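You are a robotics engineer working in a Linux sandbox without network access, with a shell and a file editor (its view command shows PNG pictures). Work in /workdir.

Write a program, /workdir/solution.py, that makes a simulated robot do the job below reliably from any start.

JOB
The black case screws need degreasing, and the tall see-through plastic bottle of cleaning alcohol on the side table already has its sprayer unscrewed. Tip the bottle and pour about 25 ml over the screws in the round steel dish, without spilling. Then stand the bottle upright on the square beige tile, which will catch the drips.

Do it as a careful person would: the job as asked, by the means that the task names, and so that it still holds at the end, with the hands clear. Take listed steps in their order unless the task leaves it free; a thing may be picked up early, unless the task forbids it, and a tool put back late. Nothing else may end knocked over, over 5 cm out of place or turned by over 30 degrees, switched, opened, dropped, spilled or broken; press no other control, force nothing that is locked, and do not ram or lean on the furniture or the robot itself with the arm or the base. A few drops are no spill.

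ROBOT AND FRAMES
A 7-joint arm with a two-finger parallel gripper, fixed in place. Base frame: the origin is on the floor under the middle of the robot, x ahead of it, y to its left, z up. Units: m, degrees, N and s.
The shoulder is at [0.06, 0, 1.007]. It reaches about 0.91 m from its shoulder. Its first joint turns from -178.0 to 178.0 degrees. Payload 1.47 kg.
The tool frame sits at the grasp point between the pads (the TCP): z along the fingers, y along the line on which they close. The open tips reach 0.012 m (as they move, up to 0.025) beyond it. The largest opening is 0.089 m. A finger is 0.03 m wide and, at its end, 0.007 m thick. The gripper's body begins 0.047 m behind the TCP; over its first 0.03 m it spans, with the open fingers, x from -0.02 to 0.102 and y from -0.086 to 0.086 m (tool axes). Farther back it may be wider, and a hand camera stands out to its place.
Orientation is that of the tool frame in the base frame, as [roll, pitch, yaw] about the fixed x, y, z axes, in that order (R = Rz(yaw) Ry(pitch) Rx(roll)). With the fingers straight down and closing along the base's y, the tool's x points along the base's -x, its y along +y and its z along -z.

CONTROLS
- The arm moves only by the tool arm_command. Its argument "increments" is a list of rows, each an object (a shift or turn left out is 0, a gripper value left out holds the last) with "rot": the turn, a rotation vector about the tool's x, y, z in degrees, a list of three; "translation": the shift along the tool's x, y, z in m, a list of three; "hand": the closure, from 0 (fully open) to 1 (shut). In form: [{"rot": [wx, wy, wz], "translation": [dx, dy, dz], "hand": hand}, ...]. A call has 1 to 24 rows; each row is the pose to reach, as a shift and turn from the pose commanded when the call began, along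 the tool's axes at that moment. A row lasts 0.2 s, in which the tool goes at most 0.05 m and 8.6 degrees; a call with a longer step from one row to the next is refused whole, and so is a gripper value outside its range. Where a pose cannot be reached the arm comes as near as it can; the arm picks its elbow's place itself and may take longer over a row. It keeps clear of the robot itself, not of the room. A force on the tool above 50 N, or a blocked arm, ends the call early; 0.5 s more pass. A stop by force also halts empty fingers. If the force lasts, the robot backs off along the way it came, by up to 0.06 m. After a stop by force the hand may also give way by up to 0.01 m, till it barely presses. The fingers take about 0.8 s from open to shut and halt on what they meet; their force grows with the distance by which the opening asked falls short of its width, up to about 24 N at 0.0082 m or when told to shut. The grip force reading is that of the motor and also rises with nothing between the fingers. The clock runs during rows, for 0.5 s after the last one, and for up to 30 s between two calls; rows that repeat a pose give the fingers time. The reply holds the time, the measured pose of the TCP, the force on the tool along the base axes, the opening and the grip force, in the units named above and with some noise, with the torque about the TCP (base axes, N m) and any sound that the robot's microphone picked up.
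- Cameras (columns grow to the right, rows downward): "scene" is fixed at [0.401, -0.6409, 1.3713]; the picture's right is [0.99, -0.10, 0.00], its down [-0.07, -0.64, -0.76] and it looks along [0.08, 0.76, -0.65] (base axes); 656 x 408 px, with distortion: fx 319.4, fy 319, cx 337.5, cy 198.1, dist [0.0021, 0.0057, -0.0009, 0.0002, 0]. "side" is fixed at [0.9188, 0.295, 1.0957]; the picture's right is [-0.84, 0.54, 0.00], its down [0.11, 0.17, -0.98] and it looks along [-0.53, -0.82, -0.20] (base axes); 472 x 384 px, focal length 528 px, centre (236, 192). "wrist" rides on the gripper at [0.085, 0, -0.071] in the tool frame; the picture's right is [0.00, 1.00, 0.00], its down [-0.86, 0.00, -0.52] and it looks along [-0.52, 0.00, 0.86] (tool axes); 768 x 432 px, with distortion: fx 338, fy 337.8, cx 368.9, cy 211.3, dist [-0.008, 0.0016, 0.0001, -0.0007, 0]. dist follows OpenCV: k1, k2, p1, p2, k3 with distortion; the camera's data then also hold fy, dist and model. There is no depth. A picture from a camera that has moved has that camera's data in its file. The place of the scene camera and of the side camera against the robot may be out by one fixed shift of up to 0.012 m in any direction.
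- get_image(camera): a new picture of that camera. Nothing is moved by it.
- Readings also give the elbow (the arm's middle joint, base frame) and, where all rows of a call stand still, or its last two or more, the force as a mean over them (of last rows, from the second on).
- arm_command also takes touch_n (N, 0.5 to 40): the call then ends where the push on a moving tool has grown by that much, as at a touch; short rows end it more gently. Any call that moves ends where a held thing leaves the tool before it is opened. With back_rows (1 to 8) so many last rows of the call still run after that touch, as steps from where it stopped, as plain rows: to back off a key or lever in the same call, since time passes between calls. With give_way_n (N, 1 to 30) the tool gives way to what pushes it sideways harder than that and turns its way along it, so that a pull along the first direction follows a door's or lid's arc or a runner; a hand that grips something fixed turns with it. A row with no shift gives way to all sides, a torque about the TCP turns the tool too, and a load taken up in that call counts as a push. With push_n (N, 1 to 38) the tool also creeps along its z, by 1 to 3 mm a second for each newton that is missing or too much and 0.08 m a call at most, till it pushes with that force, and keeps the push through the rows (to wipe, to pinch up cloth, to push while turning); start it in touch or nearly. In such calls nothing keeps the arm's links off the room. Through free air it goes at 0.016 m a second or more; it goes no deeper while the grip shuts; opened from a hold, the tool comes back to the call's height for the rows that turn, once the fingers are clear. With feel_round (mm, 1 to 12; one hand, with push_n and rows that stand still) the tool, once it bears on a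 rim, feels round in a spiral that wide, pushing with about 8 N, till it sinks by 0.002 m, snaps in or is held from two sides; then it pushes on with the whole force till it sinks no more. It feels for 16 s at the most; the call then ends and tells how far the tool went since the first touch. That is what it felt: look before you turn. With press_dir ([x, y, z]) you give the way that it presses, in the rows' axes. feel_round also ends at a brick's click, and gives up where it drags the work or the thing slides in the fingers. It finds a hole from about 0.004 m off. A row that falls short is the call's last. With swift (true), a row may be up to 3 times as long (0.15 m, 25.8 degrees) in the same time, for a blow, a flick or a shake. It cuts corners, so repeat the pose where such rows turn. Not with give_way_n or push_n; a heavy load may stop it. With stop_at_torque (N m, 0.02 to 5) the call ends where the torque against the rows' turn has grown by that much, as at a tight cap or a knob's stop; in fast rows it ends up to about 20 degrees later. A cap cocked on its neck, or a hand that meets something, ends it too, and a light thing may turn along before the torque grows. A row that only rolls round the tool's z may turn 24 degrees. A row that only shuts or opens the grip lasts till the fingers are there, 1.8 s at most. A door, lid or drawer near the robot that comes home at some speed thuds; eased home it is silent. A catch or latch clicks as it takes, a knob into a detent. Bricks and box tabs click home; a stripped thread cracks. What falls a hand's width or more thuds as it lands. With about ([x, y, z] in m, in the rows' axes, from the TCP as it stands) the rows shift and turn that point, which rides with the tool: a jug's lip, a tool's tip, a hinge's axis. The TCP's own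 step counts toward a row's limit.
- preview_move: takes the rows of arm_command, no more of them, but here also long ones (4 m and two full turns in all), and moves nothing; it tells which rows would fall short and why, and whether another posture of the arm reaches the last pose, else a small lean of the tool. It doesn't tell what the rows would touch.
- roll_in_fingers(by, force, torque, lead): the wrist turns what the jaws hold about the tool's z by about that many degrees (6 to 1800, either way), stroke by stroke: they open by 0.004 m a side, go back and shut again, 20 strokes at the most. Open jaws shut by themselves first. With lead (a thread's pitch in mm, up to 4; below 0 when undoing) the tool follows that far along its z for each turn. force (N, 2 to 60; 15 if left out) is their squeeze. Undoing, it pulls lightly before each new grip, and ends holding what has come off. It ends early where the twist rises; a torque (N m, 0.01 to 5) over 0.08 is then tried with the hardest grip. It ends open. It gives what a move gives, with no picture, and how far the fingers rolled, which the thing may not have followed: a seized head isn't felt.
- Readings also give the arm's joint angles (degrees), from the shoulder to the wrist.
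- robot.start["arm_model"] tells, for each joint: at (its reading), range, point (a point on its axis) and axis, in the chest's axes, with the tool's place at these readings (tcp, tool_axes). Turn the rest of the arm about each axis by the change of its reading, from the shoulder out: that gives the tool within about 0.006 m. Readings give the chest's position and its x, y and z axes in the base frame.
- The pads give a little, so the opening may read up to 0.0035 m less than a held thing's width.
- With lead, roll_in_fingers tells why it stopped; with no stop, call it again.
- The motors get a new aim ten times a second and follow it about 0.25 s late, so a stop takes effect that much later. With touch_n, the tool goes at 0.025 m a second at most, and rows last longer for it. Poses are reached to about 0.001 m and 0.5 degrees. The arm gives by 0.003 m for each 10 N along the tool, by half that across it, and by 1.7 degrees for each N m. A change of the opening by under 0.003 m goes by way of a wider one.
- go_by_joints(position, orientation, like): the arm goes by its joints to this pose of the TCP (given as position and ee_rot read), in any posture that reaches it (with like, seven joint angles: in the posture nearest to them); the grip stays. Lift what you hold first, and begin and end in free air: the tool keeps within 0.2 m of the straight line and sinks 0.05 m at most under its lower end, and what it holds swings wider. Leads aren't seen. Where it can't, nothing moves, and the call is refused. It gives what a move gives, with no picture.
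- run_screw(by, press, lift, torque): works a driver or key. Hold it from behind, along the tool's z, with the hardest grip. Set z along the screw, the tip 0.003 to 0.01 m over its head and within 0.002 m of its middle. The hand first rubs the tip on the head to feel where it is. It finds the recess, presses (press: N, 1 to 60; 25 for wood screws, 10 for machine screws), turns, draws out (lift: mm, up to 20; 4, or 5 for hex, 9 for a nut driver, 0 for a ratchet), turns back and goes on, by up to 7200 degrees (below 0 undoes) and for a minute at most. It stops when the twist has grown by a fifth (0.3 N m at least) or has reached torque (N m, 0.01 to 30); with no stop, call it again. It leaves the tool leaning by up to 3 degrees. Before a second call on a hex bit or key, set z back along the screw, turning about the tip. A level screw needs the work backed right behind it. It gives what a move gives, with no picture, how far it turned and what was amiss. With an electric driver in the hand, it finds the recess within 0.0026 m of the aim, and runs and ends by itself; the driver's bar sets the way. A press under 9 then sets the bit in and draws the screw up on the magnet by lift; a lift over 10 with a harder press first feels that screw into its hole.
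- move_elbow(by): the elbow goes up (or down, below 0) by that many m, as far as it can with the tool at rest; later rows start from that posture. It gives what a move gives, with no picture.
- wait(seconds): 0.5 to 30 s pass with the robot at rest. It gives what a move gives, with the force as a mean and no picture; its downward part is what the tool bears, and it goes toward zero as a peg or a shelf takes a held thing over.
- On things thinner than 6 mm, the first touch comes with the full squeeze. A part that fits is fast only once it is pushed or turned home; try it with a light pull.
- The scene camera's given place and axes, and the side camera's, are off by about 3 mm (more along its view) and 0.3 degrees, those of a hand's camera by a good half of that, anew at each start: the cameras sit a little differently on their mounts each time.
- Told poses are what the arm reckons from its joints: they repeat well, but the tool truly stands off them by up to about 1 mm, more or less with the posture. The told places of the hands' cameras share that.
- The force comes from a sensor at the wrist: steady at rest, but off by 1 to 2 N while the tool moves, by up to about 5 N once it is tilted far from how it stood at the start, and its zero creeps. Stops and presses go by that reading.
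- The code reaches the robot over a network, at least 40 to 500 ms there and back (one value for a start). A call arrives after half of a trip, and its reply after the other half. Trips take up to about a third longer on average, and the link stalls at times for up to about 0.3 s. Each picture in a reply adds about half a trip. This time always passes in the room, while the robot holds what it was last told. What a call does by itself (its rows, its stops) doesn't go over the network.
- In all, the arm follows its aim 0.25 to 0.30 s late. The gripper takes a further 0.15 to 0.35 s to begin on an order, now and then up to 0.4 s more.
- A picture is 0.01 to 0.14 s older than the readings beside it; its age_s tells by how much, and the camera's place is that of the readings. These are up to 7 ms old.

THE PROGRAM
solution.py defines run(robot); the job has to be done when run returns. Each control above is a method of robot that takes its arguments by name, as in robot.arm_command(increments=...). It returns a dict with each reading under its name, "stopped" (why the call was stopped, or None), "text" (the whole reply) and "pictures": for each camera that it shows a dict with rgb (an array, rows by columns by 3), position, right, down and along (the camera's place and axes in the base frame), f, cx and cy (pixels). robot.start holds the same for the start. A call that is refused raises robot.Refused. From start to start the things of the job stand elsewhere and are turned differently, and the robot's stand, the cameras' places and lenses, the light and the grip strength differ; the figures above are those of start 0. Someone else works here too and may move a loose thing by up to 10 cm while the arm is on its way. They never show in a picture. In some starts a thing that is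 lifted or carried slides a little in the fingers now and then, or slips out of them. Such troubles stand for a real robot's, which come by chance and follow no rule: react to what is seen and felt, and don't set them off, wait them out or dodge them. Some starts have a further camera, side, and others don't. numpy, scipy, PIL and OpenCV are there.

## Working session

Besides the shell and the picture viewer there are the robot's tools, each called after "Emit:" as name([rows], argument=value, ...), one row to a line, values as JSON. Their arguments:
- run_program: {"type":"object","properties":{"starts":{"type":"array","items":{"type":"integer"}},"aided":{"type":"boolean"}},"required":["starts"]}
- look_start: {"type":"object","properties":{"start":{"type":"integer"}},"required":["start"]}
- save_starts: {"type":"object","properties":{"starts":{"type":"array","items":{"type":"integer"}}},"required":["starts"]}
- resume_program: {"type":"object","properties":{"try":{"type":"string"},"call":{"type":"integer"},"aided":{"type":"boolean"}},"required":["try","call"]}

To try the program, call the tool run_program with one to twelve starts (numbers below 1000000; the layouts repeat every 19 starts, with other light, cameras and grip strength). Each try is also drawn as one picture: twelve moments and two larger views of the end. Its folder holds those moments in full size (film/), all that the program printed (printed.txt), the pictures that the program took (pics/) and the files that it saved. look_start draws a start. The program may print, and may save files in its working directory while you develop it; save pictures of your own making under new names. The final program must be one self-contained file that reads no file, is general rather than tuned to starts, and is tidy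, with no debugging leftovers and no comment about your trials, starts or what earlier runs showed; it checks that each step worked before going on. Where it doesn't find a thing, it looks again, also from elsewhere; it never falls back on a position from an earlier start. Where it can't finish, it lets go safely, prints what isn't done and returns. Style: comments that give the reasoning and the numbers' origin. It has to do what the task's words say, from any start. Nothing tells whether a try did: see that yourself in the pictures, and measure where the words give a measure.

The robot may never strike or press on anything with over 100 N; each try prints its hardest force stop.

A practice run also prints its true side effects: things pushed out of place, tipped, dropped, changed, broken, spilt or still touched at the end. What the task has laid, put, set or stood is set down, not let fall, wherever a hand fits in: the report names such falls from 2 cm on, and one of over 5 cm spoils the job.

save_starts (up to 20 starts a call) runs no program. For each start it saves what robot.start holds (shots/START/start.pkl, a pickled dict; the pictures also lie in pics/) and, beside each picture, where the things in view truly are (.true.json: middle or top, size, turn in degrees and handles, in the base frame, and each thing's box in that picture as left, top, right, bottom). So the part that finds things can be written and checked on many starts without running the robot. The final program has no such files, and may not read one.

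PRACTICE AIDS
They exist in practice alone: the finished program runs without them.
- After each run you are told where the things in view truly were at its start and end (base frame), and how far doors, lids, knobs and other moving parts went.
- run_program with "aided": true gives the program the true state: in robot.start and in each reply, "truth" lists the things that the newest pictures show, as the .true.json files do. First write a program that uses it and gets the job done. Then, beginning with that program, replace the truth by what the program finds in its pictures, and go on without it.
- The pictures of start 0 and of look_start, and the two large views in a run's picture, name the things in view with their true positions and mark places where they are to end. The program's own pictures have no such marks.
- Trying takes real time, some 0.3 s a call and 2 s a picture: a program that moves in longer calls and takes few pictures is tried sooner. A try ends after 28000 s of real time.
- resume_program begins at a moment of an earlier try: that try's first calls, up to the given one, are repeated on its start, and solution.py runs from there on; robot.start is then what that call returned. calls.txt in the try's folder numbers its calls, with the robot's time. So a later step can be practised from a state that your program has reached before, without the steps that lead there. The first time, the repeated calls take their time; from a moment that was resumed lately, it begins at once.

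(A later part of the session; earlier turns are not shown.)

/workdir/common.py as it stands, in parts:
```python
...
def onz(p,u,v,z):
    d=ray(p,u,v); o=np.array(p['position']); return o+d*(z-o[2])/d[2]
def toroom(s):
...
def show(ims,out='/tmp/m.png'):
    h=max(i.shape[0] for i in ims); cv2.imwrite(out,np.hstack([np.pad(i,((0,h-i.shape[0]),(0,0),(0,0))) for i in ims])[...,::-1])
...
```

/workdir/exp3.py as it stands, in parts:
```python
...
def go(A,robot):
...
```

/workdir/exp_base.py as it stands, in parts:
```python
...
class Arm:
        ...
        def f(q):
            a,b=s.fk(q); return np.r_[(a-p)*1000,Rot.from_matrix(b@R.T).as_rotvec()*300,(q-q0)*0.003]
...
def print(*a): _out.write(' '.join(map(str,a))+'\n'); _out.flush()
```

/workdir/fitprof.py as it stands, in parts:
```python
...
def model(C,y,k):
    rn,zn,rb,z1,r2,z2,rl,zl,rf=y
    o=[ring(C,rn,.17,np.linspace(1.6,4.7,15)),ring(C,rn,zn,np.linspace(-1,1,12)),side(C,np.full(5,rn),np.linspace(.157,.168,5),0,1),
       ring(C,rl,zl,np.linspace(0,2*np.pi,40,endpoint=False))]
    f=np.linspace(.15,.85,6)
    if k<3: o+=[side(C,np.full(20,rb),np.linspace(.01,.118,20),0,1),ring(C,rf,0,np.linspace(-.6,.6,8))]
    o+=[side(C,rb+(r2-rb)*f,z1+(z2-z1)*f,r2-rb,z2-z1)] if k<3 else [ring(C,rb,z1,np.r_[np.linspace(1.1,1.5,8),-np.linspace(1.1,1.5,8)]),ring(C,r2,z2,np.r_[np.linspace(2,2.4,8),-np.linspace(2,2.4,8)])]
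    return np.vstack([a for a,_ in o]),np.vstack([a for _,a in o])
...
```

View /tmp/m.png

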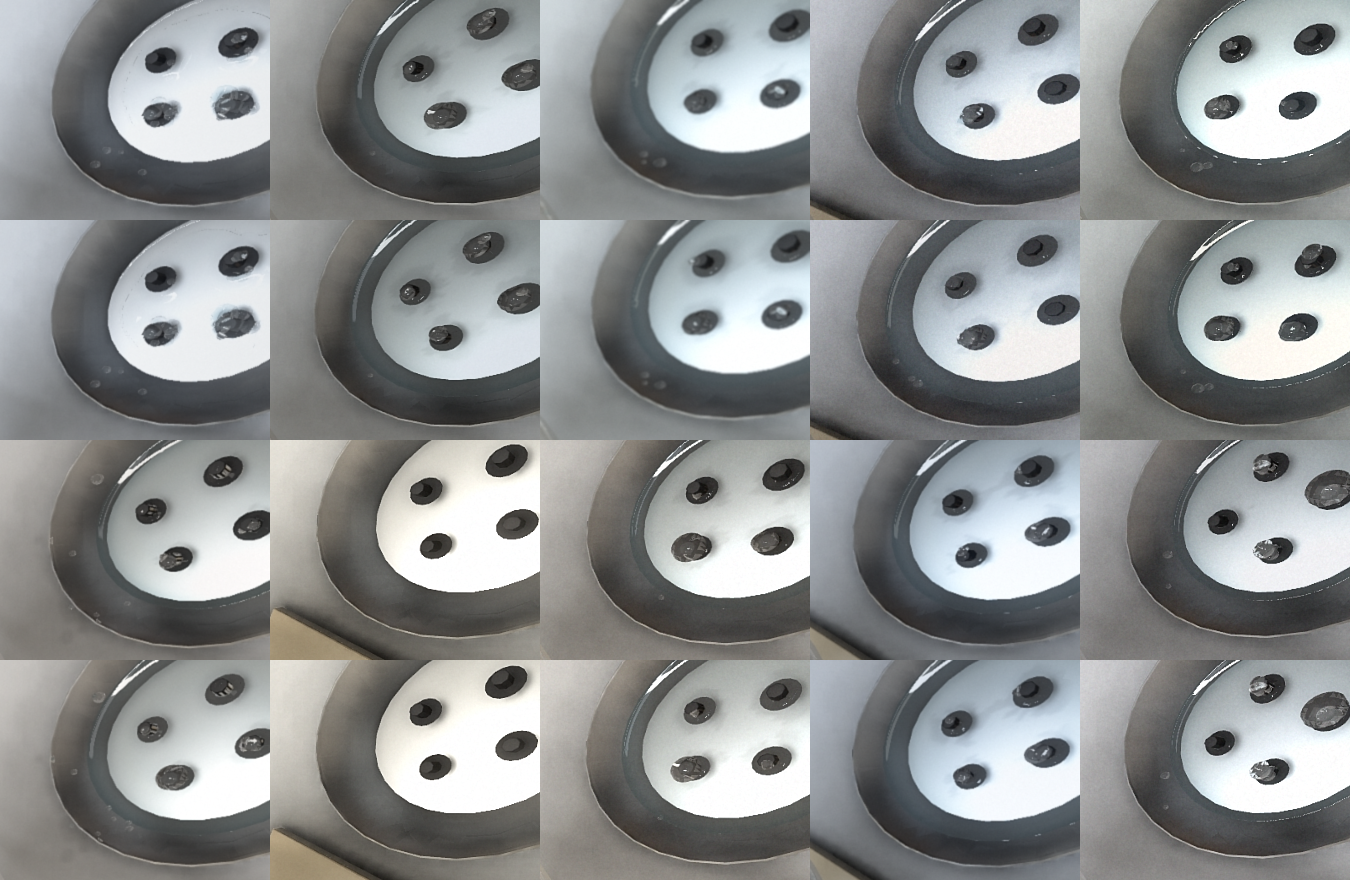

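```bash
cd /workdir; cat > head.py <<'E'
import cv2
import numpy as np
from scipy.ndimage import map_coordinates
from scipy.optimize import least_squares
from scipy.spatial.transform import Rotation

UP = np.array([0.0, 0.0, 1.0])

# Sizes of the things, in metres, measured from pictures of them. Places are never assumed.
TABLE_Z = 0.78
TILE_SIDE, TILE_THICK = 0.100, 0.008
DISH_RIM_R, DISH_RIM_H = 0.0415, 0.025
DISH_FLOOR_R, DISH_FLOOR_H = 0.027, 0.004
BOTTLE_H, BODY_R, BORE_R = 0.170, 0.033, 0.032
NECK_R, NECK_BORE_R, NECK_FOOT = 0.0125, 0.0113, 0.152
# Corners of the body's outline as (radius, height), from the foot up to the neck.
BODY_PROFILE = np.array([[0.032, 0.0], [BODY_R, 0.004], [BODY_R, 0.129], [0.0303, 0.140],
                         [NECK_R, NECK_FOOT]])


def unit(v):
    return v / np.linalg.norm(v, axis=-1, keepdims=True)


def turn(axis, degrees):
    return Rotation.from_rotvec(np.radians(degrees) * unit(np.asarray(axis, float))).as_matrix()


def grid(*axes):
    """All combinations of the values given for each parameter, one to a row."""
    return np.stack(np.meshgrid(*axes, indexing="ij"), -1).reshape(-1, len(axes))


def span(half, step):
    n = int(round(half / step))
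    return np.arange(-n, n + 1) * step


E
cat > vision.py <<'E'
# ---------------------------------------------------------------------------------------------
# Seeing. A milky bottle and a mirror-like dish have no colour of their own, so each thing is found
# by its edges: its known outline is projected for many poses, and the best match is refined.
# An outline is a pair of arrays: points in space, and the tangents of the edge at those points.
# ---------------------------------------------------------------------------------------------

class View:
    """One picture with its camera. With `tool` (position, axes) it works in the tool's frame."""

    def __init__(self, picture, tool=None):
        self.origin = np.array(picture["position"], float)
        self.axes = np.array([picture["right"], picture["down"], picture["along"]], float)
        if tool is not None:
            self.origin = tool[1].T @ (self.origin - tool[0])
            self.axes = self.axes @ tool[1]
        self.focal = np.array([picture["f"], picture.get("fy", picture["f"])])
        self.centre = np.array([picture["cx"], picture["cy"]])
        self.dist = picture.get("dist", np.zeros(5))
        # Logarithms make contrasts independent of exposure and colour cast.
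        self.log = np.log(np.asarray(picture["rgb"], np.float32) + 20)
        self.size = np.array(self.log.shape[1::-1])
        self.fields = {}

    def project(self, points):
        """Pixels of the points, and whether they lie in the picture."""
        local = (points - self.origin) @ self.axes.T
        depth = np.maximum(local[..., 2], 1e-3)
        x, y = local[..., 0] / depth, local[..., 1] / depth
        k1, k2, p1, p2, k3 = self.dist
        r2 = np.minimum(x * x + y * y, 4.0)  # the lens model holds only within the field of view
        gain = 1 + r2 * (k1 + r2 * (k2 + r2 * k3))
        pixels = np.stack([x * gain + 2 * p1 * x * y + p2 * (r2 + 2 * x * x),
                           y * gain + 2 * p2 * x * y + p1 * (r2 + 2 * y * y)], -1)
        pixels = pixels * self.focal + self.centre
        return pixels, ((pixels > 1) & (pixels < self.size - 2)).all(-1) & (local[..., 2] > 0.01)

    def normals(self, points, tangents):
        """Unit vectors across the edge, in the picture."""
        across = np.cross(tangents, points - self.origin) @ self.axes[:2].T
        return across / (np.linalg.norm(across, axis=-1, keepdims=True) + 1e-12)

    def sample(self, image, pixels):
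        return map_coordinates(image, [pixels[..., 1], pixels[..., 0]], order=1, mode="nearest")

    def colours(self, points):
        """Log colours at those of the points that are in the picture."""
        pixels, seen = self.project(points)
        u, v = np.rint(pixels[seen]).astype(int).T
        return self.log[v, u]

    def edge_field(self, blur):
        """Edge direction as a doubled angle, so that light-dark and dark-light count alike. Its
        length saturates just above the grain, so faint edges count as much as strong ones."""
        if blur not in self.fields:
            gy, gx = np.gradient(cv2.GaussianBlur(self.log, (0, 0), blur), axis=(0, 1))
            xx, yy, xy = (gx * gx).sum(2), (gy * gy).sum(2), (gx * gy).sum(2)
            floor = max(3 * np.percentile(xx + yy, 30), 3e-5 / blur ** 2)
            self.fields[blur] = np.dstack([xx - yy, 2 * xy]) / (xx + yy + floor)[..., None]
        return self.fields[blur]

    def match(self, outline, blur):
        """For each pose, the share of the outline that lies along edges of the picture. Parts out
        of view are excused as long as 60 % of it is in view."""
        points, tangents = outline
        pixels, seen = self.project(points)
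        u, v = np.moveaxis(np.rint(np.clip(pixels, 0, self.size - 1)).astype(int), -1, 0)
        field = self.edge_field(blur)[v, u]
        nx, ny = np.moveaxis(self.normals(points, tangents), -1, 0)
        along = np.maximum(field[..., 0] * (nx * nx - ny * ny) + field[..., 1] * 2 * nx * ny, 0)
        return (along ** 3 * seen).sum(-1) / np.maximum(seen.sum(-1), 0.6 * seen.shape[-1])

    def scores(self, model, poses, blur):
        chunks = np.array_split(poses, len(poses) // 2000 + 1)
        return np.concatenate([self.match(model(c, self.origin), blur) for c in chunks])

    def snap(self, model, pose, slack, reaches=(5, 3, 2)):
        """Refines a pose: finds the nearest edge across each point of the outline, within
        `reaches` pixels, and fits the pose to these. `slack` is how far each parameter may go.
        Returns the pose and the share of the outline that lies on an edge to within a pixel."""
        smooth = cv2.GaussianBlur(self.log, (0, 0), 0.8)
        start, pose = np.array(pose, float), np.array(pose, float)
        for reach in reaches:
            points, tangents = (a[0] for a in model(pose[None], self.origin))
            pixels, seen = self.project(points)
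            if seen.sum() < 12:
                return pose, 0.0
            across = self.normals(points, tangents)
            steps = span(reach + 0.5, 0.25)
            probes = pixels[:, None] + steps[:, None] * across[:, None]
            slope = sum(np.gradient(self.sample(smooth[..., c], probes), axis=1) ** 2
                        for c in range(3))
            slope = cv2.GaussianBlur(slope, (5, 1), 0) * np.exp(-(steps / reach) ** 2)
            best = slope.argmax(1)
            found = probes[np.arange(len(best)), best]
            use = seen & (best > 0) & (best < len(steps) - 1)

            def misfit(p):
                now = self.project(model(p[None], self.origin)[0][0])[0]
                return np.r_[((now - found) * across).sum(1)[use], (p - start) / slack]

            pose = least_squares(misfit, pose, loss="cauchy", f_scale=0.7, x_scale=slack).x
        return pose, float(self.match(model(pose[None], self.origin), 1.0)[0])


def circle(centres, radius, count):
    angle = np.linspace(0, 2 * np.pi, count, endpoint=False)
    spokes = np.stack([np.cos(angle), np.sin(angle), 0 * angle], -1)
    points = centres[:, None] + radius * spokes
    return points, np.broadcast_to(np.cross(UP, spokes), points.shape)


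def joined(*outlines):
    return tuple(np.concatenate(parts, 1) for parts in zip(*outlines))


def tile_outline(poses, eye):
    """Poses: x, y, z of the middle of the underside, and the turn in radians."""
    angle = poses[:, 3, None] + np.repeat(np.arange(4), 10) * np.pi / 2
    out = np.stack([np.cos(angle), np.sin(angle), 0 * angle], -1)
    along = np.cross(UP, out)
    share = np.tile(np.linspace(-0.44, 0.44, 10), 4)[:, None]
    return poses[:, None, :3] + TILE_THICK * UP + TILE_SIDE * (out / 2 + share * along), along


def dish_outline(poses, eye):
    """Poses: x, y, z of the middle of the underside. The edges are the rim and the floor."""
    return joined(circle(poses + DISH_RIM_H * UP, DISH_RIM_R, 40),
                  circle(poses + DISH_FLOOR_H * UP, DISH_FLOOR_R, 24))


def bottle_edges(feet, axes, eye, sides):
    """The edges that the bottle shows to `eye`: silhouette, mouth and foot of the neck. Angles
    round the bottle count from the side that faces the eye."""
    height = ((eye - feet) * axes).sum(-1, keepdims=True)
    toward = eye - feet - height * axes
    away = np.maximum(np.linalg.norm(toward, axis=-1, keepdims=True), 1e-4)
    e1, e3 = (toward / away)[:, None], axes[:, None]
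    e2 = np.cross(e3, e1)

    def at(radius, z, angle):
        radius, z, angle, _ = (a[..., None] for a in np.broadcast_arrays(radius, z, angle, away))
        spoke = np.cos(angle) * e1 + np.sin(angle) * e2
        return feet[:, None] + radius * spoke + z * e3, np.cross(e3, spoke)

    def flanks(radius, heights):
        angle = np.arccos(np.minimum(radius / away, 1)) * np.repeat([-1, 1], len(heights))
        points = at(radius, np.tile(heights, 2), angle)[0]
        return points, np.broadcast_to(e3, points.shape)

    def all_round(count):
        return (np.arange(count) + 0.5) * 2 * np.pi / count

    # Round the body the silhouette runs along the lowest corner whose upper face is seen.
    r, z = BODY_PROFILE.T
    angle = all_round(32)
    faces_eye = ((away * np.cos(angle))[..., None] - r[:-1]
                 > (np.diff(r) / np.diff(z) * (height - z[:-1]))[:, None])
    corner = np.where(faces_eye.any(-1), faces_eye.argmax(-1), len(r) - 2)
    parts = [at(r[corner], z[corner], angle), at(NECK_R, BOTTLE_H, all_round(20)),
             at(NECK_R, NECK_FOOT, np.linspace(-1.1, 1.1, 8)),
             flanks(NECK_R, np.linspace(0.156, 0.166, 3))]
    if sides:
        parts.append(flanks(BODY_R, np.linspace(0.012, 0.122, 16)))
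    else:
        parts.append(at(NECK_BORE_R, BOTTLE_H, all_round(16)))
    return joined(*parts)


def bottle_outline(poses, eye):
    """Poses: x, y, z of the foot of the standing bottle."""
    return bottle_edges(poses, np.broadcast_to(UP, poses.shape), eye, True)


def held_axis(lean):
    """The bottle's axis in the tool frame. The flat pads keep it square to the tool's y, so the
    lean about y (radians, towards the wrist) is its only freedom to turn."""
    return np.stack([np.cos(lean), 0 * lean, -np.sin(lean)], -1)


def held_outline(poses, eye):
    """Poses, in the tool frame: x, y, z of the middle of the mouth, and the lean."""
    axes = held_axis(poses[:, 3])
    return bottle_edges(poses[:, :3] - BOTTLE_H * axes, axes, eye, False)


def peaks(poses, scores, count, apart):
    """The best poses that lie at least `apart` from each other."""
    chosen, scores = [], scores.copy()
    while len(chosen) < count and scores.max() > 0:
        chosen.append(poses[scores.argmax()])
        scores[np.linalg.norm(poses[:, :3] - chosen[-1][:3], axis=1) < apart] = 0
    return chosen


def table_patch(view, middle, radius, step):
    """Places on the table within `radius` of `middle` that the view shows."""
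    offsets = grid(span(radius, step), span(radius, step), [0.0])
    places = np.r_[middle[:2], TABLE_Z] + offsets[np.linalg.norm(offsets, axis=1) <= radius]
    return places[view.project(places)[1] | view.project(places + 0.08 * UP)[1]]


def ring_colours(view, centre, radii):
    return view.colours(np.vstack([circle(centre[None], r, 48)[0][0] for r in radii]))


def looks_like_tile(view, pose):
    """Evenly beige: yellower than the table round it, and about as light."""
    top = pose[:3] + TILE_THICK * UP
    inside = ring_colours(view, top, [0.015, 0.03, 0.042])
    around = ring_colours(view, top, [0.078, 0.088])
    if min(len(inside), len(around)) < 40:
        return False
    around = around[around.mean(1) >= np.median(around.mean(1))]
    red, green, blue = np.median(inside, 0) - np.median(around, 0)
    return 0.04 < red - blue < 0.6 and red > green - 0.03 and abs(green) < 0.35


def looks_like_dish(view, pose):
    """Black screws on a lighter floor; a black reel or a roll of tape has no such mix."""
    floor = ring_colours(view, pose + 0.006 * UP, np.arange(0.003, 0.024, 0.002)).mean(1)
    if len(floor) < 150:
        return False
    dark = floor < np.percentile(floor, 70) - 0.45
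    return 0.03 < dark.mean() < 0.5


def best_fit(view, model, candidates, slack, plausible=lambda view, pose: True):
    fits = [view.snap(model, pose, slack) for pose in candidates]
    return max((f for f in fits if plausible(view, f[0])), key=lambda f: f[1], default=(None, 0.0))


def search_step(view, middle):
    """A grid step of about four pixels at that place, within sensible bounds."""
    distance = np.linalg.norm(np.r_[middle[:2], TABLE_Z] - view.origin)
    return float(np.clip(4 * distance / view.focal[0], 0.002, 0.005))


# The cameras sit a few millimetres off their told places, so the fits may shift that much in height.
PLACE_SLACK = np.array([0.01, 0.01, 0.002])


def find_tile(view, middle, radius):
    places = table_patch(view, middle, radius, 0.008)
    if not len(places):
        return None, 0.0
    # Yellowish patches of the tile's size name the candidates, their edges decide.
    yellow = np.clip(view.log[..., 0] - view.log[..., 2], -0.5, 0.5)
    light = view.log[..., 1]

    def ring(image, r):
        return view.sample(image, view.project(circle(places + TILE_THICK * UP, r, 12)[0])[0])

    gain = np.median(ring(yellow, 0.035), 1) - np.median(ring(yellow, 0.08), 1)
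    gain = gain + 0.5 * (ring(yellow, 0.04).mean(1) - ring(yellow, 0.065).mean(1))
    gain *= np.median(ring(light, 0.035), 1) > np.percentile(ring(light, 0.08), 70, axis=1) - 0.35
    near = grid(span(0.024, 0.003), span(0.024, 0.003), [0.0], np.radians(np.arange(0, 90, 5)))
    candidates = []
    for place in peaks(places, gain, 6, 0.05):
        poses = np.r_[place, 0] + near
        candidates.append(poses[view.scores(tile_outline, poses, 1.5).argmax()])
    return best_fit(view, tile_outline, candidates, np.r_[PLACE_SLACK, 0.1], looks_like_tile)


def find_dish(view, middle, radius):
    places = table_patch(view, middle, radius, search_step(view, middle))
    if not len(places):
        return None, 0.0
    candidates = peaks(places, view.scores(dish_outline, places, 2.0), 6, 0.012)
    return best_fit(view, dish_outline, candidates, PLACE_SLACK, looks_like_dish)


def find_bottle(view, middle, radius, floor=TABLE_Z):
    places = table_patch(view, middle, radius, 0.7 * search_step(view, middle))
    if not len(places):
        return None, 0.0
    places[:, 2] = floor
    candidates = peaks(places, view.scores(bottle_outline, places, 2.0), 6, 0.008)
    return best_fit(view, bottle_outline, candidates, PLACE_SLACK)


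HELD_SLACK = np.array([0.003, 0.003, 0.003, 0.05])


def find_held(view, guess, wide):
    """The bottle's pose in the hand, near `guess` or, if `wide`, anywhere it can have slid to."""
    if wide:
        slide, out, lean = grid(np.arange(-0.006, 0.056, 0.0015), span(0.012, 0.0015) + 0.004,
                                np.radians(np.arange(-9, 28, 3))).T
        # It turns about the pads, which lie at the TCP.
        axis, was = held_axis(guess[3] + lean), held_axis(guess[3])
        forward = np.cross(axis, [0, 1, 0])
        above, ahead = guess[:3] @ was, guess[:3] @ np.cross(was, [0, 1, 0])
        mouth = (above - slide)[:, None] * axis + (ahead + out)[:, None] * forward
        poses = np.c_[mouth + [0, guess[1], 0], guess[3] + lean]
    else:
        poses = guess + grid(span(0.006, 0.001), span(0.006, 0.001), span(0.006, 0.001), [0.0])
    candidates = peaks(poses, view.scores(held_outline, poses, 2.5), 5 if wide else 3, 0.002)
    fits = [view.snap(held_outline, pose, HELD_SLACK, (7, 4, 2, 2)) for pose in candidates]
    return max(fits, key=lambda f: f[1], default=(guess, 0.0))


E
cat > evalv.py <<'E'
import sys,time,os
from common import *
exec(open('head.py').read()+open('vision.py').read())
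np.set_printoptions(precision=1,suppress=True,linewidth=200)
RUNS=sorted(r for r in os.listdir('runs') if r[:3] in('004','005'))
def frames(run,tags):
    L=pickle.load(open(f'runs/{run}/log.pkl','rb')); last=None; K={}
    for tag,r in L:
        if 'position' in r: last=r
        for t in r.get('truth',[]): K[t['name']]=t
        if r.get('pictures') and tag in tags:
            yield tag,r['pictures']['wrist'],(np.array(last['position']),Rotation.from_euler('xyz',last['ee_rot'],degrees=True).as_matrix()),dict(K)
if __name__=='__main__':
    name,fn,tags,rad={'tile':('ceramic tile',find_tile,['front','survey','far','mid','level','tile'],.5),'dish':('screw dish',find_dish,['front','survey','far','mid','t70','t87','t70b'],.3),'bottle':('spray bottle',find_bottle,['front','survey','far','mid','near','end'],.3)}[sys.argv[1]]
    for tag in tags:
        out=[]; T=[]
        for run in RUNS:
            for _,p,tool,K in frames(run,[tag]):
                c=np.array(K[name]['centre']); t0=time.time(); pose,s=fn(View(p),c+[.0217,.0113,0],rad if tag in('front','survey','far') else .13); T.append(time.time()-t0)
                e=np.linalg.norm(pose[:2]-c[:2])*1000 if pose is not None else -1
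                out.append(f'{s:.2f}/{e:.0f}'); break
        print(tag,f'{np.mean(T):.1f}s',' '.join(out))
E
echo $(python3 -c "from evalv import *; print([r[9:] for r in RUNS])"); for k in tile dish bottle; do echo $k; python3 evalv.py $k; done
```

```text
['10', '4', '7', '1', '11', '12', '13', '2', '3', '5', '6', '8', '9']
tile
front 0.5s 0.79/4 0.50/447 0.60/1 0.79/3 0.83/3 0.85/1 0.63/2 0.71/1 0.75/4 0.00/-1 0.69/0 0.84/0 0.65/2
survey 0.5s 0.81/3 0.82/4 0.88/2 0.80/4 0.82/3 0.85/1 0.87/0 0.85/2 0.82/2 0.75/1 0.83/2 0.85/1 0.88/2
far 0.5s 0.00/-1 0.00/-1 0.36/527 0.40/523 0.37/514 0.35/527 0.24/442 0.36/521 0.31/520 0.32/510 0.26/525 0.00/-1 0.36/517
mid 0.4s 0.59/58 0.62/28 0.50/57 0.51/46 0.55/35 0.57/18 0.45/55 0.55/36 0.34/59 0.63/22 0.57/38 0.61/33 0.52/37
level 0.2s 0.00/-1 0.00/-1 0.00/-1 0.00/-1 0.00/-1 0.00/-1 0.00/-1 0.00/-1 0.00/-1 0.00/-1 0.00/-1 0.00/-1 0.00/-1
tile 0.4s 0.51/47 0.38/48 0.00/-1 0.50/1 0.00/-1 0.00/-1 0.00/-1 0.00/-1 0.45/35 0.16/61 0.00/-1 0.43/50
dish
front 0.3s 0.57/3 0.00/-1 0.71/1 0.58/8 0.61/3 0.67/5 0.67/1 0.58/5 0.57/6 0.61/3 0.57/3 0.59/5 0.74/3
survey 0.3s 0.80/2 0.73/3 0.76/1 0.77/3 0.79/1 0.82/1 0.55/2 0.81/2 0.82/4 0.75/2 0.71/1 0.64/4 0.84/0
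far 0.3s 0.76/3 0.88/2 0.74/2 0.88/4 0.81/0 0.90/1 0.85/1 0.80/2 0.77/3 0.88/1 0.75/0 0.79/1 0.87/1
mid 0.2s 0.86/1 0.14/129 0.74/2 0.19/128 0.83/1 0.26/149 0.27/150 0.88/2 0.36/150 0.14/151 0.75/1 0.75/1 0.87/1
t70 0.3s 0.56/1 0.64/2 0.73/1 0.58/1 0.57/1 0.69/2 0.60/2 0.60/3 0.57/1 0.57/2 0.66/1 0.65/3 0.64/0
t87 0.3s 0.23/84 0.47/6 0.27/117 0.36/134 0.47/2 0.15/138 0.38/133 0.21/18 0.46/3 0.35/138 0.48/3 0.24/82
t70b 0.3s 0.62/2 0.67/3 0.62/2 0.53/1 0.62/1 0.52/2 0.57/3 0.53/2 0.62/2 0.61/1 0.69/2 0.59/0
bottle
front 0.8s 0.55/5 0.00/-1 0.67/0 0.48/3 0.56/3 0.52/2 0.65/1 0.62/2 0.59/4 0.54/1 0.56/3 0.45/1 0.65/3
survey 0.8s 0.57/4 0.58/5 0.59/3 0.53/4 0.60/3 0.60/3 0.60/1 0.55/1 0.57/2 0.56/2 0.56/2 0.52/2 0.64/1
far 0.9s 0.60/3 0.69/3 0.67/2 0.65/4 0.64/2 0.70/2 0.62/201 0.67/1 0.67/2 0.66/1 0.66/1 0.59/2 0.66/1
mid 0.6s 0.66/1 0.73/3 0.69/3 0.65/4 0.62/1 0.73/1 0.62/1 0.67/2 0.67/3 0.68/1 0.66/2 0.61/2 0.67/1
near 0.7s 0.58/2 0.58/3 0.76/3 0.57/5 0.62/1 0.75/2 0.59/1 0.71/3 0.72/2 0.60/1 0.64/2 0.63/2 0.59/1
end 0.6s 0.73/1 0.78/4 0.73/2 0.72/0 0.74/1 0.71/1 0.76/2 0.69/4 0.73/1 0.21/62 0.75/1 0.73/1
```

```bash
cd /workdir; python3 - <<'E'
from evalv import *
def draw(p,model,pose,col=(255,0,0),im=None,tool=None):
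    v=View(p,tool); im=p['rgb'].copy() if im is None else im
    if pose is not None:
        for u,w in v.project(model(np.array(pose)[None],v.origin)[0][0])[0]: cv2.circle(im,(int(u),int(w)),2,col,-1)
    return im
o=[]
_,p,tool,K=next(frames('005_start13',['far'])); pose,s=find_bottle(View(p),np.array(K['spray bottle']['centre'])+[.0217,.0113,0],.3); o.append(draw(p,bottle_outline,pose))
for run in ('005_start11','005_start12','005_start2','005_start8','004_start7'):
    _,p,tool,K=next(frames(run,['above'])); t=K['ceramic tile']; o.append(draw(p,tile_outline,[*t['centre'][:2],.78,np.radians(t['yaw'])]))
o=[cv2.resize(i,(576,324),interpolation=cv2.INTER_AREA) for i in o]
show([np.vstack([np.hstack(o[:3]),np.hstack(o[3:])])])
E
```

```text
(no output)
```

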